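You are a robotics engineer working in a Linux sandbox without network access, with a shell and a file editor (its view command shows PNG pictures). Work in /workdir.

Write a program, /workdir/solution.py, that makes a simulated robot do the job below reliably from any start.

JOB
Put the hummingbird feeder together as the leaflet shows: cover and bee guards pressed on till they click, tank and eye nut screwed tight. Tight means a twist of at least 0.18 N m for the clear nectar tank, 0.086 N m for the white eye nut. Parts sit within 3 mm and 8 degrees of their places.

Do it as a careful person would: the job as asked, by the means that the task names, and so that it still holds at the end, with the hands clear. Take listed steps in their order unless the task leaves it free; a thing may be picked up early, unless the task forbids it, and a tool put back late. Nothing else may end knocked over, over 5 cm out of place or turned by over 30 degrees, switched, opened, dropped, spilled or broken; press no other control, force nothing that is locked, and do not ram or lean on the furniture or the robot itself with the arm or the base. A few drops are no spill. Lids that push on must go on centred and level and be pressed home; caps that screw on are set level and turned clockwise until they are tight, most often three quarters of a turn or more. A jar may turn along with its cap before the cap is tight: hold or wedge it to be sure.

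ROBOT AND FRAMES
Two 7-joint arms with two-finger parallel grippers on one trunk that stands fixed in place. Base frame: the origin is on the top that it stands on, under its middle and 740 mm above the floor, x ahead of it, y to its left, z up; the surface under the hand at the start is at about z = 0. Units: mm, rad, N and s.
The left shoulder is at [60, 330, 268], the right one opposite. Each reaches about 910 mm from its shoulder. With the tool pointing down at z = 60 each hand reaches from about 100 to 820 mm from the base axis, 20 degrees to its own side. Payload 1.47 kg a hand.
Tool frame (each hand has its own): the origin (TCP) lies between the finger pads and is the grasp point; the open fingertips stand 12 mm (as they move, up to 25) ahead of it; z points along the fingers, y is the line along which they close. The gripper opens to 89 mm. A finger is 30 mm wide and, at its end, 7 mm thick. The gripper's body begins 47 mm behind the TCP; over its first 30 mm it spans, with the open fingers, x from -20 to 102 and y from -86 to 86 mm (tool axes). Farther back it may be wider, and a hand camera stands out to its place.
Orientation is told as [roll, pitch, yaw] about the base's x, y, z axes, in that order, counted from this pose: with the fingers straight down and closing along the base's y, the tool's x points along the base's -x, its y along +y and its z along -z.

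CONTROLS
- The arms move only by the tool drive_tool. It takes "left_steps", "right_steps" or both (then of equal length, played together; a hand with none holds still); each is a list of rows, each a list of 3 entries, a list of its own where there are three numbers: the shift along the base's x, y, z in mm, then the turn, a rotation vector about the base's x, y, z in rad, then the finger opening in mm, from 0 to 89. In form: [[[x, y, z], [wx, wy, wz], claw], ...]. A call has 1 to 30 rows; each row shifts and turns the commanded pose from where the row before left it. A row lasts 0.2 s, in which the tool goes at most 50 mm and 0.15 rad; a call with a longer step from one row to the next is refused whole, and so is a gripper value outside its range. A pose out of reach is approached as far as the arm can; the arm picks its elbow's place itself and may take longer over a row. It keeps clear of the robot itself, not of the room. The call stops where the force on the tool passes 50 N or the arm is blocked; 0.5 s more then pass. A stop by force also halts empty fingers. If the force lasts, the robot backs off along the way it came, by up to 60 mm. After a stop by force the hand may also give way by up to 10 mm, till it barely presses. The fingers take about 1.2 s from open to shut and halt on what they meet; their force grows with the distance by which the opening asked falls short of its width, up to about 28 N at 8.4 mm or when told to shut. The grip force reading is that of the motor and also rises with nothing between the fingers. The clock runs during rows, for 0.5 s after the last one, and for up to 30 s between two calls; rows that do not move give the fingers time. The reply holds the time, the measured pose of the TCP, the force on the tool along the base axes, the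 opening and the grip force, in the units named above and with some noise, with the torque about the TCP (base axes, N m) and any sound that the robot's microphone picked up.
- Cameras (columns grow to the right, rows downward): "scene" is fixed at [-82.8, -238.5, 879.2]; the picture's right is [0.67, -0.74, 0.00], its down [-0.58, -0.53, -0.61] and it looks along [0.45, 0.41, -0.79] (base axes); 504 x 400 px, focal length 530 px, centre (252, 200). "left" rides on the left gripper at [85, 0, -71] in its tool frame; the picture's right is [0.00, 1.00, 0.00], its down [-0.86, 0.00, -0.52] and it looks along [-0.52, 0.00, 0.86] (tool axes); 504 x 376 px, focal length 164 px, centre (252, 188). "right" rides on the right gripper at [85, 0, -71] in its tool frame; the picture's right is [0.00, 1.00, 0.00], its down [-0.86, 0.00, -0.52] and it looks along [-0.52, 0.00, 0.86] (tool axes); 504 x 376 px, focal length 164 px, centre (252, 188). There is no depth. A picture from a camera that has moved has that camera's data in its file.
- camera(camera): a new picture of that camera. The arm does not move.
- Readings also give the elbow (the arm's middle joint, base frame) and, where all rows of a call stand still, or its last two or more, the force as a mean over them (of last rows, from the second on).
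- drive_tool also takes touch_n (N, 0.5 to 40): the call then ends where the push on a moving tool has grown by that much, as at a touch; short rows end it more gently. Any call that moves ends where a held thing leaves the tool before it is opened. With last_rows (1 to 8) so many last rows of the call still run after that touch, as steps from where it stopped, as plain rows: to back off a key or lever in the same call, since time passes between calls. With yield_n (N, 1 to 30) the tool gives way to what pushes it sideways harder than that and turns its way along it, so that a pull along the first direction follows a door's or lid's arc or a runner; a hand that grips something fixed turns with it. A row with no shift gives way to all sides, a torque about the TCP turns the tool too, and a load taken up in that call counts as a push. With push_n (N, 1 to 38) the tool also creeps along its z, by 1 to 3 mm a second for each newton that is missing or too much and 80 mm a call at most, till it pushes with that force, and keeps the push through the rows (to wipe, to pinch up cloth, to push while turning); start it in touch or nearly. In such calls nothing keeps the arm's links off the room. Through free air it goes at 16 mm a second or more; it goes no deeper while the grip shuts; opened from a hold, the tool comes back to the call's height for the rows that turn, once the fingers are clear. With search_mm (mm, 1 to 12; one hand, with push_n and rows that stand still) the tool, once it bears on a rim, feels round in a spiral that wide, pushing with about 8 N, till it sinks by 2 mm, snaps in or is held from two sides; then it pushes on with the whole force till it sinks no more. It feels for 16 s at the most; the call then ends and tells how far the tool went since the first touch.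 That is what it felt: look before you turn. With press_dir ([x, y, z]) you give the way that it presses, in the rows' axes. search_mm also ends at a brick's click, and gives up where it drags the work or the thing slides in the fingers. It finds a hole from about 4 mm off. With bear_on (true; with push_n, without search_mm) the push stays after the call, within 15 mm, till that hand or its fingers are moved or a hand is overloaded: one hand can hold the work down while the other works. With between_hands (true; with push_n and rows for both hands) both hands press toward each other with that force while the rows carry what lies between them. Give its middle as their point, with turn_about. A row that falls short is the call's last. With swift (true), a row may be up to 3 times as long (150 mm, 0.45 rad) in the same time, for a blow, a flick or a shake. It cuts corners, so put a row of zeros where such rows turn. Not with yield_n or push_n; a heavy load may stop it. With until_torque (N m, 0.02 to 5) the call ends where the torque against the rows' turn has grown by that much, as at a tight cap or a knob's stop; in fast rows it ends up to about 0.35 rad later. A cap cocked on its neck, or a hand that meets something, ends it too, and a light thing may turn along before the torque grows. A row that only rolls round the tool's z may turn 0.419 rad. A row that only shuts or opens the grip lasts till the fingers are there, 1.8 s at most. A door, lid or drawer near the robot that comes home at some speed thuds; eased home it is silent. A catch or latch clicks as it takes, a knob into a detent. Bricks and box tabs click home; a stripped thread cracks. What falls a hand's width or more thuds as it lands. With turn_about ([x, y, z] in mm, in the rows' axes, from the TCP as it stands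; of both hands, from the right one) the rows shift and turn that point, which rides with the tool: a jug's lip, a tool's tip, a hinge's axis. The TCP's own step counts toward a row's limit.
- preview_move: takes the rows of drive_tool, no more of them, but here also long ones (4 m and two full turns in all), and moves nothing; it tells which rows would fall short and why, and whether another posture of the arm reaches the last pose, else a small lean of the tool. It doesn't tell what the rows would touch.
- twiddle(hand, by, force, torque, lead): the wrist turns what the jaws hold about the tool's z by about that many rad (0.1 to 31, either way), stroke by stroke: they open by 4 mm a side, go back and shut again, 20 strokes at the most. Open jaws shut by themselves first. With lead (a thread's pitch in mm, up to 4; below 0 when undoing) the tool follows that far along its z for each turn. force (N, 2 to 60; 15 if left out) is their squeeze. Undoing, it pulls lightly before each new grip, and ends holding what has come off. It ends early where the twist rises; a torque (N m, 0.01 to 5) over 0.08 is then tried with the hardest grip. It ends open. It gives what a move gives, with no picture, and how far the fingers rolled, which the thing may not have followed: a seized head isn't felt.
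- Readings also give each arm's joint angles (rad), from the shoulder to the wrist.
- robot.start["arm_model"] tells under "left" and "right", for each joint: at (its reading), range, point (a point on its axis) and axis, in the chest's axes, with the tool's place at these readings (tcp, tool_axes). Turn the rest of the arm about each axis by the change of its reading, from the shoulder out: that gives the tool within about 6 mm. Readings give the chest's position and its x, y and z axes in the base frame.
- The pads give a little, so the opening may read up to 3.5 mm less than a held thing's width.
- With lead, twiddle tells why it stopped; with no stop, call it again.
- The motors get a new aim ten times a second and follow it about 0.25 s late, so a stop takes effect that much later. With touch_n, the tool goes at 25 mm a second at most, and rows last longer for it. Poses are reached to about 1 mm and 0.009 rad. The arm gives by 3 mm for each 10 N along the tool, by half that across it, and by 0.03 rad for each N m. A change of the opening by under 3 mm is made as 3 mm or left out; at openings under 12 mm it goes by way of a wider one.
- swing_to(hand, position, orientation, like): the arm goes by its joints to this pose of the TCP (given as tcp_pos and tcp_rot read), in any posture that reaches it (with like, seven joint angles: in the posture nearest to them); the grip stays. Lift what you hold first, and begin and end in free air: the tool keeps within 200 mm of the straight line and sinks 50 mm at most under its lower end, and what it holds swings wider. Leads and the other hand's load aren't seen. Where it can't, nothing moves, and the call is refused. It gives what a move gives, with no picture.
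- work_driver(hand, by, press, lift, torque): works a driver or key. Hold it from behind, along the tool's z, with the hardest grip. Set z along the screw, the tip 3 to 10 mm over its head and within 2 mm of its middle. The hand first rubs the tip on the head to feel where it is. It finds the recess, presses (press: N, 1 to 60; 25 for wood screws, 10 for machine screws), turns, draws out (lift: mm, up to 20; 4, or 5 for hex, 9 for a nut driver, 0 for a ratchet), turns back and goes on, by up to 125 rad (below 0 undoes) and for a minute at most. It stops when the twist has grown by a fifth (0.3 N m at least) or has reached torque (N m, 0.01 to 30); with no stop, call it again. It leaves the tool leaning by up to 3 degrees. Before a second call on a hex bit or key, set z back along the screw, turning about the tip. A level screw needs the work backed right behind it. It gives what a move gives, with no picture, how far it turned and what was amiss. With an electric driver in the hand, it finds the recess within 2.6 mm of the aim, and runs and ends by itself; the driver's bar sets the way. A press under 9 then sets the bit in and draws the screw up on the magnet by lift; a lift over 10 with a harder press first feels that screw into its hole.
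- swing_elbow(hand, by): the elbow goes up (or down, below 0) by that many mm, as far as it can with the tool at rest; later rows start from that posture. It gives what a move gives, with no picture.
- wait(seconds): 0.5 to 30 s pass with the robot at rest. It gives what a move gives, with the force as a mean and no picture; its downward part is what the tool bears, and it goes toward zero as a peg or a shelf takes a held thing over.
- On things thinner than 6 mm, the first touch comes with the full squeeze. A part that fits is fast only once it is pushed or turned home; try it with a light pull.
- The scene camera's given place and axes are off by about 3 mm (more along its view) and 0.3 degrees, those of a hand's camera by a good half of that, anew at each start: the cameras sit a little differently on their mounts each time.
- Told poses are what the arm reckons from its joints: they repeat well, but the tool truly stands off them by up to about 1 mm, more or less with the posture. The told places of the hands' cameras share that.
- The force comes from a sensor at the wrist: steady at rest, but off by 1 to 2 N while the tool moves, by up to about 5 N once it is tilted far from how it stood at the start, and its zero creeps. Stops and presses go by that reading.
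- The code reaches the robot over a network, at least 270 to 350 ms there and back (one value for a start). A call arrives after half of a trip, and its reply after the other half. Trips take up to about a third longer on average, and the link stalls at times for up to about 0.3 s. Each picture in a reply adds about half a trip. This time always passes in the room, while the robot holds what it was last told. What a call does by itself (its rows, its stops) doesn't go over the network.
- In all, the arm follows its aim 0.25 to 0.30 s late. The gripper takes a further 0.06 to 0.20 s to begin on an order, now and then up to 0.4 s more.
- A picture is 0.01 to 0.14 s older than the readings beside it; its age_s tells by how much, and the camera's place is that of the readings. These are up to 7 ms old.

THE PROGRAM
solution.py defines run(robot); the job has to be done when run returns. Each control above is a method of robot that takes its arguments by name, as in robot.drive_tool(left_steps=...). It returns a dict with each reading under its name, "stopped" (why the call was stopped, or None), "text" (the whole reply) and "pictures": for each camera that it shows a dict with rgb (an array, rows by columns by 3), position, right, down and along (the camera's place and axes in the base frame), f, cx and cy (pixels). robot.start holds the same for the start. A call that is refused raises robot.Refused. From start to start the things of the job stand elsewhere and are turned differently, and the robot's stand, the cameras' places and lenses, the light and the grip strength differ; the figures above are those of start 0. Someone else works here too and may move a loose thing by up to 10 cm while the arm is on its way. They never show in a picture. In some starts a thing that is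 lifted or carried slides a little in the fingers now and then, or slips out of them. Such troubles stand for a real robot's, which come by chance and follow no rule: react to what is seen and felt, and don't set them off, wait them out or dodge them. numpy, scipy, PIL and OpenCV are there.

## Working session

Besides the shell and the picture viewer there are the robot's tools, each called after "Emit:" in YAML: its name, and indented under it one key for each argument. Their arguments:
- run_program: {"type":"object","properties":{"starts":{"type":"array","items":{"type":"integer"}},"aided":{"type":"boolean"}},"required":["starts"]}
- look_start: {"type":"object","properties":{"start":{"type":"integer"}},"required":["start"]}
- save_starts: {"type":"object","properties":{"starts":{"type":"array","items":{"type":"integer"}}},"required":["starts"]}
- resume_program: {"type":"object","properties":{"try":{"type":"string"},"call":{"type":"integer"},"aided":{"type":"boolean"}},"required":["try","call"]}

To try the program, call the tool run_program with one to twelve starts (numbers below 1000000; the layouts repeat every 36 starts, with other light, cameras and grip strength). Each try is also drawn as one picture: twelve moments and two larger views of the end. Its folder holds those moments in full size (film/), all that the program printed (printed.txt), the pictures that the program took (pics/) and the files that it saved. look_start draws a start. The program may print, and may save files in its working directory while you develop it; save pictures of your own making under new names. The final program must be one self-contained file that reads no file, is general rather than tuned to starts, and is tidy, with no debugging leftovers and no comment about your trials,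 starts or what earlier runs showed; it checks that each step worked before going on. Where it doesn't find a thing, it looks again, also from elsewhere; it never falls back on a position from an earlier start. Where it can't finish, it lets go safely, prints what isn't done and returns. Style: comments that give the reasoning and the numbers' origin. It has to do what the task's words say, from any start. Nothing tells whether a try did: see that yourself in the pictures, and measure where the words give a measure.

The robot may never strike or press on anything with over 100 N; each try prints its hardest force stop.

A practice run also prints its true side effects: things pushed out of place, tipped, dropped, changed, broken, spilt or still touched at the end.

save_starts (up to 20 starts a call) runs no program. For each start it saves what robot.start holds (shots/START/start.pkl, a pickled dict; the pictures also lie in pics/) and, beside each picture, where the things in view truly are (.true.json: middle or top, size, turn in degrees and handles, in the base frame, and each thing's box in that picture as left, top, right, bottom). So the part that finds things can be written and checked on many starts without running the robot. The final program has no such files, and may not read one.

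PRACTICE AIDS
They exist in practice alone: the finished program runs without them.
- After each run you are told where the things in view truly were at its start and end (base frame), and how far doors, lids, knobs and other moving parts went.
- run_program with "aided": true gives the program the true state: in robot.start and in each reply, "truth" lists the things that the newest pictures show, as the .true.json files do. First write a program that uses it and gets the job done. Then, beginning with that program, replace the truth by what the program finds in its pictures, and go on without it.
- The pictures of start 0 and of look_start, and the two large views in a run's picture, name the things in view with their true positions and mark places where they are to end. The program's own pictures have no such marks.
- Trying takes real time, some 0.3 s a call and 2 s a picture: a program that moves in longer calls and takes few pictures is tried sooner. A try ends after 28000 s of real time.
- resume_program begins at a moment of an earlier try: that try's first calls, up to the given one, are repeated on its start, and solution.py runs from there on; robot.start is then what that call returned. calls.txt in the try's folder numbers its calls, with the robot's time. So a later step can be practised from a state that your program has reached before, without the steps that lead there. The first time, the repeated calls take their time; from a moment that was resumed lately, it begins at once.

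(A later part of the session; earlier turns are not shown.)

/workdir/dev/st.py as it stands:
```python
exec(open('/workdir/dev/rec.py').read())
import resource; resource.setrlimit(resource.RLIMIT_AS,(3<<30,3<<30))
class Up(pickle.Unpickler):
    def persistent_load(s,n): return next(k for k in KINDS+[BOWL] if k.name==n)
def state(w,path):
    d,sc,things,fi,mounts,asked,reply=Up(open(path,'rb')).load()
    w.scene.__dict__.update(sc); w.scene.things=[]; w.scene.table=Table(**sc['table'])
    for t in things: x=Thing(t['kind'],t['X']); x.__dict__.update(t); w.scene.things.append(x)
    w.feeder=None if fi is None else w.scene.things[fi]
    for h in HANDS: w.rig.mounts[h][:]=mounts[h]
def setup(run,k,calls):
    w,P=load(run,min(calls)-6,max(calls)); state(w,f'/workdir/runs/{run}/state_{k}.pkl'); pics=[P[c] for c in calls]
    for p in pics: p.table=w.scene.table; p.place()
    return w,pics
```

```bash
cd /workdir; sed -n 1,380p src/80_job.py
```

```text
# ======================================================================================
# The job
# ======================================================================================

class Step:
    """One picture of the leaflet. seats: the part's poses on the cover. entry, lean: see Seat.
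    proud: a part that first bears higher than this over its seat has missed the hole.
    press: the most (N) that it is pressed with in the grip to make it click.
    torque (N m), pitch: how tight it has to be screwed, and on what thread."""

    def __init__(self, kind, seats, entry, proud=3.5, lean=25 * DEG, press=0, torque=0.0, pitch=0.0):
        self.kind, self.seats, self.entry, self.proud, self.lean = kind, seats, entry, proud, lean
        self.press, self.torque, self.pitch = press, torque, pitch


def four_seats(radius, z):
    return [spin(EZ, k * PI / 2) @ pose((radius, 0, z)) for k in range(4)]


# Heights are those at which the parts come to rest. Both threads are 9 mm long.
STEPS = [Step(COVER, [np.eye(4)], 10, 6, lean=40 * DEG, press=48),
         Step(PERCH, four_seats(SOCKET_AT, DECK), 13, lean=32 * DEG),
         Step(FLOWER, four_seats(TUBE_AT, DECK), 20),
         Step(GUARD, four_seats(TUBE_AT, DECK + 11.2), 9, press=22),
         Step(TANK, [pose(DECK * EZ)], 20, 12.5, torque=0.18, pitch=4.0),
         Step(HAT, [pose((DECK + TANK_TOP - 14) * EZ)], 61),
         Step(MOAT, [pose((DECK + TANK_TOP + 16) * EZ)], 33),
         Step(NUT, [pose((DECK + TANK_TOP + 38) * EZ)], 12, 12.5, torque=0.086, pitch=1.5)]
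THREAD = 9.0

# The finished feeder's outline from above, perches included.
FOOTPRINT = np.concatenate([COVER.cloud] + [apply(S, PERCH.cloud) for S in STEPS[1].seats])[:, :2]
FOOTPRINT = FOOTPRINT[np.linalg.norm(FOOTPRINT, axis=1) > 64]
FOOTPRINT = FOOTPRINT[np.unique(np.round(FOOTPRINT / 3), axis=0, return_index=True)[1]]


def beside_feeder(thing, X):
    """How far, seen from above, a thing lies from the finished feeder with its cover at X."""
    cloud = apply(inv(X) @ thing.X, thing.kind.cloud)[:, :2]
    return float(cKDTree(FOOTPRINT).query(cloud)[0].min())


def attempt(work, *arguments):
    """Whatever goes wrong in a piece of work, be it a refused call, leaves room for a new try."""
    try:
        work(*arguments)
    except Exception as trouble:
        print(f"Trouble: {trouble}.")


class Builder(Watcher):
    """Puts the feeder together."""

    def __init__(self, robot):
        super().__init__(robot)
        self.barred = []        # tool poses at which a grip has failed
        self.detours = 0        # how often the next part has been set down on its way
        self.yaw = 0.0          # that the cover is to get
        self.doubts = []        # what is fitted but not as it should be
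        self.held_back = np.zeros(3)        # the sum of the shifts made under the present push

    # ---- What to do next -------------------------------------------------------------

    def base(self):
        """The basin, with or without its cover."""
        return self.feeder or self.find(BASIN)[0]

    def cover_pose(self):
        if self.feeder is not None:
            return self.feeder.X
        return pose(self.base().X[:3, 3] + COVER_SEAT * EZ, rot(EZ * self.yaw))

    def find(self, kind):
        """The loose parts of a kind, the best seen first; looks the table over if none is known."""
        for turn in (0.0, 0.35, -0.35):
            if self.scene.loose(kind):
                break
            self.survey(turn)
        if not self.scene.loose(kind):
            raise Trouble(f"no {kind.name} is to be found")
        return sorted(self.scene.loose(kind), key=lambda t: -t.rating)

    def free_seats(self, step):
        if step.kind is COVER:
            return [] if self.feeder else step.seats
        taken = [t.seat for t in self.feeder_parts() if t.kind is step.kind]
        return [S for S in step.seats if all(norm((S - T)[:3, 3]) > 10 for T in taken)]

    def seats(self, step):
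        X = self.cover_pose()
        return [Seat(step.kind, X @ S, step.entry, step.lean, step.torque > 0) for S in self.free_seats(step)]

    def strain(self, hand, points):
        """By how much places lie outside the ring in which an arm works most freely."""
        radius = np.linalg.norm((points - self.rig.arms[hand].shoulder)[..., :2], axis=-1)
        return np.maximum(np.abs(radius - 450) - 100, 0)

    def fitters(self):
        """The hand that reaches the feeder best, and the other if it does nearly as well."""
        strains = {hand: self.strain(hand, self.base().middle) for hand in HANDS}
        hands = sorted(HANDS, key=strains.get)
        return hands[:1 + int(strains[hands[1]] < strains[hands[0]] + 50)]

    def clearance(self, places, without):
        """How far places lie from the things, and from the room kept round the feeder and the feet."""
        free = np.linalg.norm((places - self.base().middle)[:, :2], axis=1) - 130
        for thing in self.scene.things:
            if thing is not without:
                free = np.minimum(free, box_distances(thing.kind.box, apply(inv(thing.X), places))[0])
        for foot in [arm.shoulder for arm in self.rig.arms.values()] + [np.zeros(3)]:
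            free = np.minimum(free, np.linalg.norm((places - foot)[:, :2], axis=1) - 200)
        return free

    def spots(self, kind, hand, count, without=None):
        """Free places on the table that this hand reaches, as does a hand that reaches the feeder."""
        scene, feeder = self.scene, self.base().middle
        x, y = (a.ravel() for a in np.meshgrid(np.arange(100, 800, 20.0), np.arange(-800, 800, 20.0)))
        places = np.c_[x, y, 0 * x]
        size = kind.radius if kind is not TANK else 30
        free = self.clearance(places, without)
        strain = self.strain(hand, places) + self.strain(self.fitters()[0], places)
        cost = np.maximum(size + 90 - free, 0) + 0.5 * strain + 0.05 * np.linalg.norm(places - feeder, axis=1)
        out = []
        for margin, k in itertools.product((70, 25), np.argsort(cost)):     # from the table's edge
            if len(out) == count:
                break
            if (free[k] > size + 12 and scene.on_table(places[k], size + margin)
                    and all(norm(places[k] - p) > 70 for p in out)):
                out.append(places[k])
        return out

    def plan(self, thing, goals_for, hands=HANDS):
        """The cheapest plan of either hand; goals_for(hand) gives the goals."""
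        best = None
        for hand in hands:
            goals = goals_for(hand)
            plan = goals and Planner(self.room(hand, thing), hand, thing.kind).plan(thing.X, goals, self.barred)
            if plan:
                plan.cost += 0.2 * (hand in self.aside) + 0.3 * (hand not in self.calibrated)
                best = plan if best is None or plan.cost < best.cost else best
        return best

    def plan_aside(self, thing, hands=HANDS):
        """A plan to a free place, lying as it is best fitted from, or else a step toward that."""
        kind, best = thing.kind, None
        now = kind.lie_of(thing.X)[0]
        lies = sorted(range(len(kind.lies)), key=lambda k: (k > 0, k == now, -kind.lies[k] @ kind.lies[0]))
        for count in (3, 10):
            for k in lies:
                plan = self.plan(thing, lambda hand: [Spot(kind, kind.lies[k], xy)
                                                      for xy in self.spots(kind, hand, count, thing)], hands)
                if plan:
                    # Taking it once more will cost about 3.5. A mere change of place is no use
                    # twice in a row.
                    plan.cost += (k > 0) * (3.5 + (k == now) * (20 if self.detours % 2 else 6))
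                    best = plan if best is None or plan.cost < best.cost else best
                if best and best.cost < 6:
                    return best
            if best:
                break
        return best

    def plan_for(self, thing, step, hands=HANDS):
        """Straight to a seat, unless that is awkward and setting the part down first is not."""
        direct = None
        if step:        # where setting it down hasn't brought it to a fitter, either hand will do
            for some in [self.fitters(), HANDS][:1 + thing.moved]:
                direct = direct or self.plan(thing, lambda _: self.seats(step), [h for h in some if h in hands])
        if direct and direct.cost < 3 + self.tries:
            return direct
        aside = self.plan_aside(thing, hands)
        return aside if not direct or (aside and aside.cost + 1 < direct.cost) else direct

    # ---- Taking and letting go -------------------------------------------------------

    def fetch(self, kind, step, only=None):
        """Takes a part of that kind, for the step's seats if it can be, else for a free place.
        Gives the plan; None if the only part that was wanted has gone."""
        thing, looked = only, {}
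        for _ in range(8):
            if thing in self.scene.things and (thing is only or thing in looked):
                things = [thing]
            elif only is not None:
                return None
            else:       # those nearest to the feeder would be in the way later
                things = self.find(kind)[:kind.count]
                things.sort(key=lambda t: norm(t.middle - self.base().middle))
            # The hand that has just looked at it has the first say.
            plans = ((t, looked.get(t) in HANDS and self.plan_for(t, step, [looked[t]]) or self.plan_for(t, step))
                     for t in things)
            thing, plan = next(((t, p) for t, p in plans if p), (things[0], None))
            self.note("plan", kind.name, thing.X, plan)
            if plan is None:
                if looked.get(thing) == "afresh":
                    return self.fetch_neighbour(thing, step)
                # Its pose may be mistaken, and the grips that failed may have done so for that.
                looked[thing], thing.range, self.barred = "afresh", np.inf, []
                self.look_round(thing.middle)
            elif isinstance(plan.goal, Seat) and plan.hand not in self.calibrated:
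                self.calibrate(plan.hand, self.base())
            elif looked.get(thing) == plan.hand:
                self.take(thing, plan)
                return plan
            else:
                before = thing.middle
                self.inspect(plan.hand, thing, plan.pick)
                looked[thing] = plan.hand if norm(thing.middle - before) < 25 else None
        raise Trouble(f"the {kind.name} could not be taken")

    def fetch_neighbour(self, thing, step):
        """Where the hand can't get at a part, it clears away the nearest other one."""
        def distance(t):
            return box_distances(t.kind.box, apply(inv(t.X), thing.middle[None]))[0, 0]

        near = [t for kind in PARTS[1:] for t in self.scene.loose(kind) if t is not thing and distance(t) < 130]
        neighbour = step and next((t for t in sorted(near, key=distance) if self.plan_aside(t)), None)
        return self.fetch(neighbour.kind, None, neighbour) if neighbour else self.push_out(thing)

    def pushes(self, thing):
        """The ways to push a part toward open table, best first: hand, tool pose behind it, shift."""
        planners = [Planner(self.room(hand, thing), hand, thing.kind) for hand in HANDS]
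        room, ways = planners[0].room, np.array([75 * level(k * PI / 12) for k in range(24)])
        least = min(room.gap(thing.X, thing.kind.box), 3) - 1
        for way in ways[np.argsort(-self.clearance(thing.middle + ways, thing))]:
            if self.scene.on_table(thing.middle + way, thing.kind.radius + 15) and all(
                    room.gap(shifted(thing.X, way * k / 5), thing.kind.box) > least for k in range(1, 6)):
                found = [(cost, p.hand, T) for p in planners for cost, T in p.pushes(thing.X, way)]
                for _, hand, T in sorted(found, key=lambda push: push[0])[:2]:
                    yield hand, T, way

    def push_out(self, thing):
        """Where no grip reaches a part, the shut fingers slide it out to where one does."""
        rig = self.rig
        for hand, T, way in itertools.islice(self.pushes(thing), 8):
            rig.fingers(hand, 0)
            above = shifted(T, 30 * EZ)
            if self.visit(hand, above) and rig.in_reach(hand, rig.rows(hand, [T, shifted(T, way)])):
                rig.settle_at(hand, above, 1.0)
                if not rig.drive(hand, [T], mm=4, touch_n=4):
                    rig.drive(hand, [shifted(T, way)], mm=4, touch_n=5)
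                    rig.play(hand, rig.slide(hand, -5 * unit(way), 1))
                self.rise(hand, above[2, 3])
                self.note("PUSH", thing.kind.name, hand, T, way)
                thing.range = np.inf
                return self.look_round(thing.middle + 0.7 * way)
        raise Trouble(f"there is no way to take the {thing.kind.name}")

    def stand_off(self, kind, G, width):
        """How far back along its fingers the hand is free of a part that it holds at G."""
        nearest = apply(inv(G), kind.hull)[:, 2].min()
        return float(np.clip(tip_z(open_for(width)) - nearest + 6, 12, 45))

    def take(self, thing, plan):
        rig, hand, kind = self.rig, plan.hand, thing.kind
        rig.fingers(hand, open_for(plan.width))
        before = backed(plan.pick, self.stand_off(kind, plan.G, plan.width))
        if not self.visit(hand, before) or not rig.in_reach(hand, rig.rows(hand, [plan.pick, plan.lifted])):
            self.barred.append(plan.pick)
            raise Trouble(f"the {hand} hand can't get at the {kind.name}")
        rig.settle_at(hand, before)
        thing.range = np.inf        # from here on it may have been disturbed
        stopped = rig.drive(hand, [plan.pick], mm=4, touch_n=5)
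        if not stopped:
            rig.settle_at(hand, plan.pick, 0.6)
            rig.fingers(hand, 0)
        if stopped or not -4 < rig.opening(hand) - plan.width < 2:
            self.barred.append(plan.pick)
            rig.fingers(hand, open_for(plan.width))
            rig.drive(hand, [before])
            raise Trouble(f"the grip on the {kind.name} failed")
        # The pads centre the part and square it up; what is left of the hand's error stays.
        off = (inv(plan.pick) @ rig.tool(hand))[:3, 3]
        self.load = Load(hand, kind, plan.G @ pose(off * (1, 0, 1)), plan.width, thing.X)
        for gone in self.scene.loose(kind) if kind.count == 1 else [thing]:
            self.scene.things.remove(gone)      # a second one of its kind was a mistake
        self.move(hand, [plan.lifted], mm=11)

    def let_go(self):
        """Opens the fingers a little and draws them back; gives the part as it was left."""
        rig, load, self.load = self.rig, self.load, None
        thing = Thing(load.kind, rig.tool(load.hand) @ inv(load.G))
        thing.moved = True
        self.scene.things.append(thing)
        rig.fingers(load.hand, open_for(load.width))
        back = backed(rig.tool(load.hand), self.stand_off(load.kind, load.G, load.width))
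        rig.drive(load.hand, [back], mm=15)
        return thing

    def lower(self, T, below, force):
        """Sinks till it bears with that force, at most so far below pose T; False if it doesn't."""
        rig, hand = self.rig, self.load.hand
        at = rig.tool(hand)
        stopped = rig.drive(hand, [shifted(at, (T[2, 3] - below - at[2, 3]) * EZ)], mm=1.5, touch_n=force)
        if stopped and "force on the tool changed" not in stopped:
            raise Trouble(f"setting the {self.load.kind.name} down was stopped ({stopped})")
        return bool(stopped)

    def bring_over(self, T, height):
        """Takes the load to that height over pose T. It may hang lower than is known, so the
        last 25 mm are felt; False if it bears on something there."""
        rig, hand, above = self.rig, self.load.hand, shifted(T, height * EZ)
        self.travel(hand, shifted(above, 25 * EZ))
        if rig.drive(hand, [above], mm=2, touch_n=4):
            self.note("EARLY TOUCH", (rig.tool(hand) - T)[:3, 3])
            self.load.slid = True
            return False
        rig.settle_at(hand, above)
        return True

    def rest_for(self, goals, like):
        """The best pose for the load at one of the goals; of equals, the one most like a pose."""
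        load = self.load
        planner = Planner(self.room(load.hand), load.hand, load.kind, 0.0)
        rests = [planner.best_rest(goal, load.G, load.width, like=like) + (goal,) for goal in goals]
        cost, rest, goal = min(rests, key=lambda r: r[0], default=(np.inf, None, None))
        return rest, goal

    def free_rest(self):
        """Where the load can be left: lying as well as this grip allows, or else where it lay."""
        load, kind = self.load, self.load.kind
        places = self.spots(kind, load.hand, 8)
        lies = sorted(kind.lies, key=lambda d: Spot(kind, d, (0, 0)).lean(load.G) - (d is kind.lies[0]))
        back = [Seat(kind, load.origin, LIFT, twins=False)]
        for goals in [[Spot(kind, d, xy) for xy in places] for d in lies] + [back]:
            rest, goal = self.rest_for(goals, None)
            if rest is not None:
                return rest, goal
        raise Trouble(f"there is no place for the {kind.name}")

    def put_down(self, plan=None):
        """Sets the load down, once a look has shown that the place is still free."""
        load, kind = self.load, self.load.kind
        for again in range(3):
            rest, goal = self.free_rest() if again or plan is None else (plan.rest, plan.goal)
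            near, T = apply(rest, kind.middle), rest @ load.G
            pictures = self.look(load.hand, near * (1, 1, 0), 20, T[2, 3] + 60, T)
            self.scene.update(pictures, near, 150)
            rest, goal = self.rest_for([goal], rest)
            if rest is not None and (isinstance(goal, Seat) or self.room(load.hand).gap(rest, kind.box) > 5):
                drop = apply(rest, kind.hull)[:, 2].min()
                if self.bring_over(rest @ load.G, goal.entry + 15 * load.astray):
                    self.lower(rest @ load.G, 0 if drop > 0.2 else 5, 3)
                return self.let_go()
        raise Trouble(f"the {kind.name} could not be set down")

    # ---- Fitting ---------------------------------------------------------------------

    def measure_base(self, hand, like, height):
        """Looks at the feeder from that TCP height, and follows it if it has been moved."""
        for _ in range(3):
            base = self.base()
            mark = self.landmark() or base
            near = mark.middle
            pictures = self.look(hand, near, mark.kind.radius, height - near[2], like, self.feeder_parts() + [base])
            if self.feeder is None:
                self.scene.update(pictures, near, 200, base)
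                found = bool(self.scene.loose(BASIN))
            else:
                found = self.measure_feeder(pictures)
                if found:
                    self.scene.update(pictures, self.feeder.middle, 170)
            if found and norm((self.base().middle - near)[:2]) < 25:
                return pictures
        raise Trouble("the feeder is not to be found")

    def fit_on(self, step, plan):
        """Takes the load to its seat and makes it fast; where it won't go in, puts it down."""
        rig, load, hand, rest = self.rig, self.load, plan.hand, plan.rest
        for _ in range(3):
            before, T = self.cover_pose(), rest @ load.G
            self.measure_base(hand, T, T[2, 3] + step.entry + 35)
            rest, seat = self.rest_for(self.seats(step), self.cover_pose() @ inv(before) @ rest)
            # A part that is to be screwed has to sit squarely on the tool's axis.
            if rest is None or (self.tries < 6 and (load.astray or (load.slid and step.torque))):
                break
            T = rest @ load.G
            if self.bring_over(T, step.entry + 6):
                rig.sounds.clear()
```

```bash
cd /workdir; sed -n 380,720p src/80_job.py; cat src/90_run.py
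```

```text
                rig.sounds.clear()
                load.weight = rig.read(hand, "contact_force")[2]
                if (self.slide_in(step, T) or self.caught()) and self.make_fast(step, rest):
                    return
            self.rise(hand, max(T[2, 3] + step.entry, rig.tool(hand)[2, 3]) + 10)
            if load.slid:
                break
        self.put_down()

    def make_fast(self, step, rest):
        """Screws or presses the load home, lets go and checks it; False if it isn't on its thread."""
        hand, name = self.load.hand, step.kind.name
        if step.torque and not self.screw(step, rest @ self.load.G):
            return False
        self.press(hand, step.press)
        if step.kind is COVER and self.clicked():
            self.draw_from_leaflet()
        thing = self.let_go()
        # A pop while screwing is the cover's; a push down the feeder's axis clicks it on again.
        for _ in range(3):
            if (step.kind is GUARD and not self.clicked()) or (step.torque and self.last_heard() == "pop"):
                self.press_on_top(hand, thing)
        if step.press and not self.clicked():
            raise Trouble(f"the {name} did not click")
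        if self.last_heard() == "pop":
            self.doubts.append(f"something came unclicked when the {name} was fitted")
        self.check_seat(hand, step, thing, inv(self.cover_pose()) @ rest)
        return True

    def draw_from_leaflet(self):
        """The perches will reach out by 112 mm. So that they can't ride up the leaflet's slope
        when the feeder turns, the covered basin is slid out to 130 mm before its foot."""
        rig, load, leaflet = self.rig, self.load, self.scene.leaflet
        at = rig.tool(load.hand)
        short = 0 if leaflet is None else 130 + (inv(leaflet) @ at @ inv(load.G))[0, 3]
        if short > 5:
            T = shifted(at, -short * leaflet[:3, 0])
            if self.room(load.hand, self.base()).hand_gap(T, load.width) > 3:
                self.note("DRAW", short)
                rig.drive(load.hand, [T], mm=3, touch_n=8)

    def slide_in(self, step, T):
        """Lowers the load into its seat, feeling for the hole if it bears on the rim."""
        rig, hand = self.rig, self.load.hand

        def is_in():
            return rig.tool(hand)[2, 3] - T[2, 3] <= step.proud or self.clicked()

        if not self.lower(T, 10, 7):
            return False
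        self.note("touch", step.kind.name, (rig.tool(hand) - T)[:3, 3])
        if rig.tool(hand)[2, 3] > T[2, 3] + step.entry + 1.5:
            self.load.slid = True       # that is higher than any rim, so it is held otherwise
            return False
        # On a chamfer a steady push is enough, and unlike the search it doesn't drag the feeder.
        for search in ({}, {"search_mm": 3}):
            if not is_in():
                rig.stand(hand, 5, push_n=9, press_dir=[0, 0, -1], **search)
                self.note("after push", search, (rig.tool(hand) - T)[:3, 3])
        if not is_in():     # it may have found the hole and be jammed in it
            rig.drive(hand, [shifted(rig.tool(hand), 4 * EZ)])
            return self.lower(T, 10, 7) and is_in()
        return True

    def caught(self):
        """Pulls lightly: a load that has caught brings the feeder's weight (1.8 N and more) with
        it, and is then set down again."""
        rig, load = self.rig, self.load
        rig.play(load.hand, rig.slide(load.hand, 7 * EZ, 3) + rig.still(load.hand, 3))
        extra = load.weight - rig.read(load.hand, "contact_force")[2]
        self.note("pull", extra)
        if extra > 0.9:
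            rig.play(load.hand, rig.slide(load.hand, -6 * EZ, 4))
        return extra > 0.9

    def last_heard(self):
        """A push fit snaps or clicks as it takes, and pops when it comes apart."""
        return (["nothing"] + re.findall("snap|click|pop", " ".join(self.rig.sounds)))[-1]

    def clicked(self):
        return self.last_heard() in ("snap", "click")

    def hold_back(self, hand, start):
        """Under load the arm creeps outward and would drag the feeder; this shift undoes that.
        The arm gives by 0.15 mm for each newton across the tool."""
        off = start - self.rig.tool(hand)[:3, 3] + 0.15 * self.rig.read(hand, "contact_force")
        shift = np.clip(off, -2, 2) * (1, 1, 0)
        self.held_back = self.held_back + shift
        return shift

    def relieve(self, hand):
        """Takes the push off, and those shifts with it, or the hand would spring on letting go."""
        rig, shift, self.held_back = self.rig, -self.held_back, np.zeros(3)
        if rig.read(hand, "contact_force")[2] > 5:
            rig.play(hand, rig.slide(hand, shift, 6), push_n=3, press_dir=[0, 0, -1])

    def press(self, hand, most):
        """Pushes harder and harder till the click is heard. Past the 38 N that push_n goes to,
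        each mm that the arm is told to sink adds 2.2 N."""
        rig, start = self.rig, self.rig.tool(hand)[:3, 3]
        for push in (15, 22, 28, 33, 38, 42, 45, 48):
            if self.clicked() or push > most:
                break
            back = self.hold_back(hand, start)
            if push <= 38:
                rig.play(hand, rig.slide(hand, back, 5), push_n=push, press_dir=[0, 0, -1])
            else:
                sink = np.clip((push - rig.read(hand, "contact_force")[2]) / 2.2, 0, 2.5)
                rig.play(hand, rig.slide(hand, back - sink * EZ, 2) + rig.still(hand, 2))
            self.note("press", push, rig.tool(hand)[:3, 3] - start, rig.read(hand, "contact_force"), rig.sounds)
        self.relieve(hand)

    def press_on_top(self, hand, thing):
        """The pads can't push as hard as the shut fingertips can."""
        rig, at = self.rig, self.rig.tool(hand)
        top = apply(thing.X, (0, 0, thing.kind.hull[:, 2].max()))
        T = turned(at, align(at[:3, 2], -EZ), at[:3, 3])
        T[:3, 3] = top + (tip_z(0) + 12) * EZ
        self.rise(hand, T[2, 3])
        rig.fingers(hand, 0)
        rig.drive(hand, [T])
        rig.settle_at(hand, T)
        if rig.drive(hand, [shifted(T, -20 * EZ)], mm=1.5, touch_n=5):      # else it isn't there
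            self.press(hand, 48)
        rig.play(hand, rig.slide(hand, 20 * EZ, 3))

    def roll(self, hand):
        return self.rig.arms[hand].polar(self.rig.tool(hand), self.rig.joints(hand))[3]

    def turn(self, hand, angle, row, shift=np.zeros(3), **options):
        """Turns the tool clockwise in rows of that many rad; gives the reason if it was stopped."""
        count = math.ceil(abs(angle) / row)
        rows = [[(shift / count).tolist(), [0, 0, -angle / count], 0]] * count
        return self.rig.play(hand, rows, **options)

    def screw(self, step, T):
        """Turns the load clockwise, stroke by stroke, till it is tight; T: the tool's pose then.
        False: it has not caught the thread, or was cocked and has been turned back."""
        rig, hand = self.rig, self.load.hand
        start, zeros = rig.tool(hand)[:3, 3], [rig.twist(hand)]
        length = 2 * PI * THREAD / step.pitch
        total, best = 0.0, 0.0
        for _ in range(30):
            if self.roll(hand) < -2.1 or not self.holds():
                if len(zeros) == 1 and not (self.holds() and self.caught()):
                    return False
                place = np.r_[start[:2], max(start[2] - total / length * THREAD, T[2, 3])]
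                zeros.append(self.regrip(place))
            before, zero = self.roll(hand), np.mean(zeros[-4:])
            # With so light a push the feeder turns along before harm is done.
            stopped = self.turn(hand, before + 2.5, 0.2, push_n=7, until_torque=0.6 * step.torque)
            twist = rig.twist(hand) - zero
            self.note("twist", twist, total + before - self.roll(hand), stopped is not None, rig.tool(hand)[:3, 3], rig.read(hand, "contact_force"))
            if stopped or twist > 0.6 * step.torque or total > 1.3 * length:
                best = max(best, self.tighten(hand, step.torque, zero))
            total += before - self.roll(hand)
            if best > step.torque and len(zeros) == 1 and rig.tool(hand)[2, 3] > T[2, 3] + THREAD / 2:
                self.turn(hand, -total - 0.3, 0.1)
                return False
            if best > 1.5 * step.torque or total > 1.8 * length:
                break
        if best < 1.1 * step.torque:
            self.doubts.append(f"the {step.kind.name} is not tight ({best:.2f} N m)")
        return True

    def tighten(self, hand, torque, zero):
        """Short turns, up to 1.5 times the twist asked for; gives the most that was reached.
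        The feeder is held by its friction on the table, 10 to 15 mm times the push. A hard push
        on its top can lever the cover off, so the push grows only when the twist doesn't."""
        rig, start = self.rig, self.rig.tool(hand)[:3, 3]
        best, push = 0.0, 90 * torque
        for count in range(24):
            if best > 1.5 * torque or self.roll(hand) < -2.6 or (count > 6 and best < 0.6 * torque):
                break
            self.turn(hand, 0.06, 0.015, self.hold_back(hand, start), push_n=min(push, 36))
            twist = rig.twist(hand) - zero
            self.note("tighten", twist, push, rig.tool(hand)[:3, 3] - start, rig.read(hand, "contact_force"))
            if 0.6 * torque < twist < best + 0.15 * torque:
                push += 12 * torque
            best = max(best, twist)
        self.relieve(hand)
        return best

    def regrip(self, place):
        """Lets go, winds the wrist back and grips again there; gives the torque sensor's zero."""
        rig, load, hand = self.rig, self.load, self.load.hand
        at, angle = rig.tool(hand), PI if load.kind.fold else 1.45 * PI
        at = turned(at, align(at[:3, 2], -EZ), at[:3, 3])
        again = pose(place, rot(angle * EZ) @ at[:3, :3])
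        # The fingers have to clear the nut's eye, and the palm the tank's stem.
        rig.asked[hand] = open_for(max(load.width, 29))
        up = [shifted(turned(at, a * EZ, at[:3, 3]), 8 * EZ) for a in (0, angle / 2, angle)]
        rig.play(hand, rig.still(hand, 1) + rig.rows(hand, up[:1])
                 + rig.rows(hand, up[1:], rad=0.4, start=up[0]) + rig.rows(hand, [again], start=up[-1]))
        rig.settle_at(hand, again, 1.0)
        zero = rig.twist(hand)
        rig.fingers(hand, 0)
        if not self.holds():
            self.lost = self.let_go().middle
            raise Trouble(f"the new grip on the {load.kind.name} failed")
        return zero

    def on_thread(self, step):
        """The part of a step that has been left standing on its thread, if any."""
        seat = self.cover_pose() @ step.seats[0]
        return next((t for t in self.scene.loose(step.kind) if step.torque and t.X[2, 2] > 0.98
                     and norm((t.X - seat)[:2, 3]) < 30 and abs((t.X - seat)[2, 3]) < 15), None)

    def go_on_screwing(self, step, thing):
        """Grips such a part where it stands, without lifting it."""
        hand = self.fitters()[0]
        self.measure_base(hand, None, apply(thing.X, thing.kind.hull)[:, 2].max() + 60)
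        self.inspect(hand, thing)
        plan = self.on_thread(step) and self.plan(thing, lambda _: self.seats(step), [hand])
        if plan:
            plan.lifted = plan.pick
            self.take(thing, plan)
            self.rig.sounds.clear()
            self.load.weight = 0.0
            if not self.make_fast(step, plan.rest):
                self.put_down()

    def check_seat(self, hand, step, thing, place):
        """Looks whether the part is in its seat; if not, it is looked for like a fallen one."""
        scene, kind = self.scene, step.kind
        if kind is COVER:
            scene.things.remove(self.base())
            thing.kind, thing.X, self.feeder = BOWL, upright(thing.X, COVER_SEAT), thing
        else:
            thing.seat, thing.X = place, self.feeder.X @ place
        top = max(apply(t.X, t.kind.hull)[:, 2].max() for t in self.feeder_parts())
        pictures = self.measure_base(hand, self.rig.tool(hand), top + 55)
        if kind is not COVER:
            others = [t for t in scene.things if t is not thing]
            X, found = fit(kind, thing.X, pictures, (2, 2, 4, 0.1, 0.1, 0.2), (4, 2, 1.5), others=others)
            overlap = scene.overlap(thing, pictures, 2)
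            self.note("seated", kind.name, (X - thing.X)[:3, 3], kind.turn_between(X, thing.X) / DEG, found, overlap)
            if found < 0.5 and overlap < 0.3 and not (step.press or step.torque):
                scene.things.remove(thing)
                self.lost = thing.middle
                raise Trouble(f"the {kind.name} is not in its seat")
        self.tries, self.detours, self.barred = 0, 0, []
        self.check_perches(hand, pictures)

    def make_room(self, width, kinds=PARTS):
        """Moves away the parts that are within that width of where the feeder will be. Before
        the cover is on, it is first given the turn that keeps the feeder clearest of all else."""
        for _ in range(6):
            base = self.base()
            things = [t for t in self.scene.things
                      if t is not base and t.seat is None and t.kind is not COVER]
            if self.feeder is None:
                def crowding(yaw):
                    X = pose(base.X[:3, 3], rot(EZ * yaw))
                    return sum((1 if t.kind in PARTS else 3) * max(25 - beside_feeder(t, X), 0) ** 2
                               for t in things)
                self.yaw = min(np.arange(0, 90, 5) * DEG, key=crowding)
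            close = [t for t in things if t.kind in kinds and not t.moved
                     and beside_feeder(t, self.cover_pose()) < width]
            if not close:
                return
            plan = self.fetch(close[0].kind, None, close[0])
            if plan:
                self.put_down(plan)

    def advance(self, step):
        """One try at bringing one part of the step nearer to its seat."""
        if TANK in self.scene.missing():        # standing, it is tall enough to be in the arms' way
            self.find(TANK)
        if self.on_thread(step):
            return self.go_on_screwing(step, self.on_thread(step))
        if self.detours == 3:       # something may be in the hand's way at the seat
            self.detours += 1
            self.make_room(35)
        elif step.kind in (COVER, PERCH) and self.tries < 3:
            self.make_room(10 if step.kind is COVER else 5)
        elif step.kind is TANK and self.tries < 3:
            self.make_room(50, [HAT])       # tightening may swing the perches over it
            self.make_room(75, [MOAT, NUT])     # the fitted hat will keep the hand that far off
        plan = self.fetch(step.kind, step)
        if plan and isinstance(plan.goal, Seat):
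            self.fit_on(step, plan)
        elif plan:
            self.detours += 1
            self.put_down(plan)

    def recover(self):
        """After trouble: looks where a part has fallen, and frees the hands."""
        rig, load = self.rig, self.load
        if load is not None and not self.holds():
            self.load, self.lost = None, rig.tool(load.hand)[:3, 3]
        if self.lost is not None:
            near, self.lost = self.lost, None
            self.look_round(near)
        if self.load is not None:
            self.put_down()

    def next_step(self):
        return next((step for step in STEPS if self.free_seats(step)), None)

    def prepare(self):
        self.find_leaflet()
        self.get_ready()
        self.survey()

    def go_on(self):
        if self.scene.table is None:
            self.prepare()
        self.recover()
        self.advance(self.next_step())

    def free_hands(self):
        """Sets down what is still held, right where it is if there is no better place."""
        rig = self.rig
        if self.load is not None:
            attempt(self.recover)
        if self.load is not None:
            at = rig.tool(self.load.hand)
            rig.drive(self.load.hand, [shifted(at, -at[2, 3] * EZ)], mm=5, touch_n=3)
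            self.let_go()

    def build(self):
        """Gives up after 15 tries at one part, 100 in all (17 would do without a mishap or a
        detour), or when the arms have run into things thrice."""
        for _ in range(100):
            if self.next_step() and self.tries < 15 and self.bumps < 3:
                self.tries += 1
                attempt(self.go_on)
        attempt(self.free_hands)
        for hand in HANDS:
            attempt(self.step_aside, hand)

    def undone(self):
        """What is still to be done, in words."""
        if self.feeder is None:
            return ["the cover is not on the basin, and nothing is fitted to it"]
        return self.doubts + [f"{len(self.free_seats(step))} x {step.kind.name} not fitted"
                              for step in STEPS if self.free_seats(step)]


def run(robot):
    builder = Builder(robot)
    builder.build()
    undone = builder.undone()
    print("Not done: " + "; ".join(undone) + "." if undone else "The feeder is put together.")
```

```bash
cd /workdir; cat dev/again.py; cat dev/all.sh; cat /tmp/sim/all_21.txt; grep -n "guard" /tmp/sim/12_21/notes.txt | head -40; ls /tmp/*.pkl
```

```text
# b=again(run,K,upto): feeds the recorded replies from state K through the present code; stops before call upto+1, at a mismatch, or at the first Trouble after `upto`
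exec(open('/workdir/dev/st.py').read())
class Halt(BaseException): pass
def fmt(w):
    if isinstance(w,np.ndarray) and w.shape==(4,4): return show(w)
    if isinstance(w,Plan): return f"{w.hand} {type(w.goal).__name__} cost {w.cost:.2f} w {w.width} lean {lean_of(w.pick)/DEG:.0f}>{lean_of(w.rest@w.G)/DEG:.0f} to {show(w.rest)}"
    return f"{w:.2f}" if isinstance(w,(float,np.floating)) else str(w)
def builder(run,K):
    f=open(f'/workdir/runs/{run}/record.pkl','rb')
    class Robot:
        class Refused(Exception): pass
        start=unpack(pickle.load(f)); n=K; upto=K; halt=None
        def __getattr__(s,name):
            def g(**k):
                if s.n>=s.upto: raise Halt('end')
                c,r=pickle.load(f); s.n+=1
                if c!=name: raise Halt(f'mismatch at {s.n}: {name} vs {c}')
                if isinstance(r,str): raise s.Refused(r)
                return unpack(r)
            return g
    for _ in range(K): pickle.load(f)
    b=Builder(Robot()); d,sc,things,fi,mounts,asked,reply=Up(open(f'/workdir/runs/{run}/state_{K}.pkl','rb')).load()
    b.__dict__.update(d); state(b,f'/workdir/runs/{run}/state_{K}.pkl'); b.rig.asked=asked; b.rig.reply.update(reply)
    return b
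def again(run,K,upto,talk=False):
    b=builder(run,K); R=b.rig.robot; R.upto=upto
    Watcher.note=(lambda s,*w:print('#',R.n,*map(fmt,w))) if talk else (lambda s,*w:None)
    call=Rig.call
    def c(self,control,**k):
        r=call(self,control,**k)
        if R.n>=upto: raise Halt('end')
        return r
    Rig.call=c
    try:
        attempt(b.advance,b.next_step()); b.build()
    except Halt as e: print('halt',R.n,e)
    finally: Rig.call=call
    return b
#!/bin/sh
# dev/all.sh SEED layouts...   -> /tmp/sim/all_SEED.txt
cd /workdir; s=$1; shift; : > /tmp/sim/all_$s.txt
echo "$@" | tr ' ' '\n' | xargs -P ${PAR:-2} -I{} sh -c "timeout 1500 python3 dev/sim.py {} $s 2>&1 | grep -v ^Trouble | tail -4 | cut -c1-420 >> /tmp/sim/all_$s.txt"
2 21 DONE 810 calls 65s aside 2 | ['draw', 'drop perch', 'HIT 109 left -5.13 50.00', 'HIT 111 left -2.05 50.00', 'moved perch [140. 237.   8.]', 'drop perch', 'drop perch', 'HIT 669 left -0.75 24.81'] ['the grip on the perch failed', 'the perch has slipped out']
8 21 DONE 735 calls 55s aside 2 | ['moved perch [ -28. -101.    8.]', 'drop perch'] ['the grip on the perch failed', 'the perch has slipped out']
34 21 FAILED flower 402 calls 313s aside 2 | ['moved perch [306.  50.   8.]', 'drop flower', 'HIT 234 right -1.58 50.00', 'drop flower'] ['the grip on the perch failed', 'the flower has slipped out', 'there is no way to take the flower', 'there is no way to take the flower', 'there is no way to take the flower', 'there is no way to take the flower', 'there is no way to take the flower', 'there is no way to take the f
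12 21 FAILED bee guard 565 calls 488s aside 2 | ['draw', 'drop perch', 'drop flower', 'HIT 288 right -1.48 50.00', 'moved bee guard [ 497. -499.    8.]'] ['the grip on the bee guard failed', 'there is no way to take the bee guard', 'there is no way to take the bee guard', 'there is no way to take the bee guard', 'there is no way to take the bee guard', 'there is no way to take the bee guard', 'there is no way to take
64:#320 14s ===== bee guard try 1
65:#320 17s plan bee guard [ 157. -307.    0.] yaw -17.0 tilt 0.0 right Spot cost 3.47 w 16.0 lean 30>26 to [ 380. -500.    1.]
66:#338 18s inspect bee guard True [ 157. -307.    0.] yaw -17.0 tilt 0.0  19
67:#338 19s plan bee guard [ 157. -307.    0.] yaw -17.0 tilt 0.0 right Spot cost 3.47 w 16.0 lean 30>26 to [ 380. -500.    1.]
68:#354 19s ===== bee guard try 2
69:#354 20s plan bee guard [ 380.5 -500.3    0.6] yaw -30.0 tilt 4.0 right Seat cost 0.87 w 16.0 lean 4>0 to [ 453. -174.   39.]
70:#359 20s inspect bee guard True [ 380.  -499.9    0. ] yaw -60.0 tilt 0.0  19
71:#359 20s plan bee guard [ 380.  -499.9    0. ] yaw -60.0 tilt 0.0 right Seat cost 0.86 w 16.0 lean 0>0 to [ 453. -174.   39.]
72:#373 21s touch bee guard [-0.06  0.06  0.  ]
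73:#380 21s seated bee guard [0. 0. 0.] 0.00 1.00 1.00
74:#380 21s ===== bee guard try 1
75:#380 22s plan bee guard [ 487. -579.    0.] yaw -50.0 tilt 0.0 right Seat cost 0.85 w 16.0 lean 0>0 to [ 394. -244.   39.]
76:#385 22s inspect bee guard True [ 487. -579.    0.] yaw -50.0 tilt 0.0  19
77:#385 22s plan bee guard [ 487. -579.    0.] yaw -50.0 tilt 0.0 right Seat cost 0.85 w 16.0 lean 0>0 to [ 394. -244.   39.]
78:#385 22s EVENT moved bee guard [ 497. -499.    8.]
79:#392 22s TROUBLE the grip on the bee guard failed
80:#392 22s ===== bee guard try 2
81:#392 23s plan bee guard [ 487. -579.    0.] yaw -50.0 tilt 0.0 right Seat cost 0.86 w 16.0 lean 0>0 to [ 394. -244.   39.]
82:#397 23s inspect bee guard False [ 487. -579.    0.] yaw -50.0 tilt 0.0  19
83:#397 24s plan bee guard [ 497.3 -499.2    0. ] yaw -19.4 tilt 0.0 right Seat cost 0.86 w 16.0 lean 0>0 to [ 394. -244.   39.]
84:#402 24s inspect bee guard True [ 497.3 -499.2    0. ] yaw -19.4 tilt 0.0  19
85:#402 24s plan bee guard [ 497.3 -499.2    0. ] yaw -19.4 tilt 0.0 right Seat cost 0.86 w 16.0 lean 0>0 to [ 394. -244.   39.]
86:#416 25s touch bee guard [-0.06 -0.08  0.  ]
87:#422 25s seated bee guard [0. 0. 0.] 0.00 1.00 1.00
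88:#422 25s ===== bee guard try 1
89:#422 38s plan bee guard [ 302. -673.    0.] yaw -164.0 tilt 0.0 right Seat cost 0.86 w 16.0 lean 0>0 to [ 459. -238.   39.]
90:#427 38s inspect bee guard True [ 302. -673.    0.] yaw -164.0 tilt 0.0  19
91:#427 39s plan bee guard [ 302. -673.    0.] yaw -164.0 tilt 0.0 right Seat cost 0.86 w 16.0 lean 0>0 to [ 459. -238.   39.]
92:#441 39s touch bee guard [-0.04  0.07  0.  ]
93:#448 39s seated bee guard [0. 0. 0.] 0.00 1.00 1.00
94:#448 39s ===== bee guard try 1
95:#448 51s plan bee guard [ 101. -415.    0.] yaw -130.0 tilt 0.0 None
96:#461 64s plan bee guard [ 101. -415.    0.] yaw -130.0 tilt 0.0 None
97:#461 69s TROUBLE there is no way to take the bee guard
98:#461 69s ===== bee guard try 2
99:#461 81s plan bee guard [ 101. -415.    0.] yaw -130.0 tilt 0.0 None
100:#467 93s plan bee guard [ 101. -415.    0.] yaw -130.0 tilt 0.0 None
101:#467 98s TROUBLE there is no way to take the bee guard
102:#467 98s ===== bee guard try 3
103:#467 111s plan bee guard [ 101. -415.    0.] yaw -130.0 tilt 0.0 None
/tmp/S-1.0.pkl
/tmp/S1.0.pkl
/tmp/b_12.pkl
/tmp/b_34.pkl
/tmp/nutsets.pkl
/tmp/self2.pkl
```

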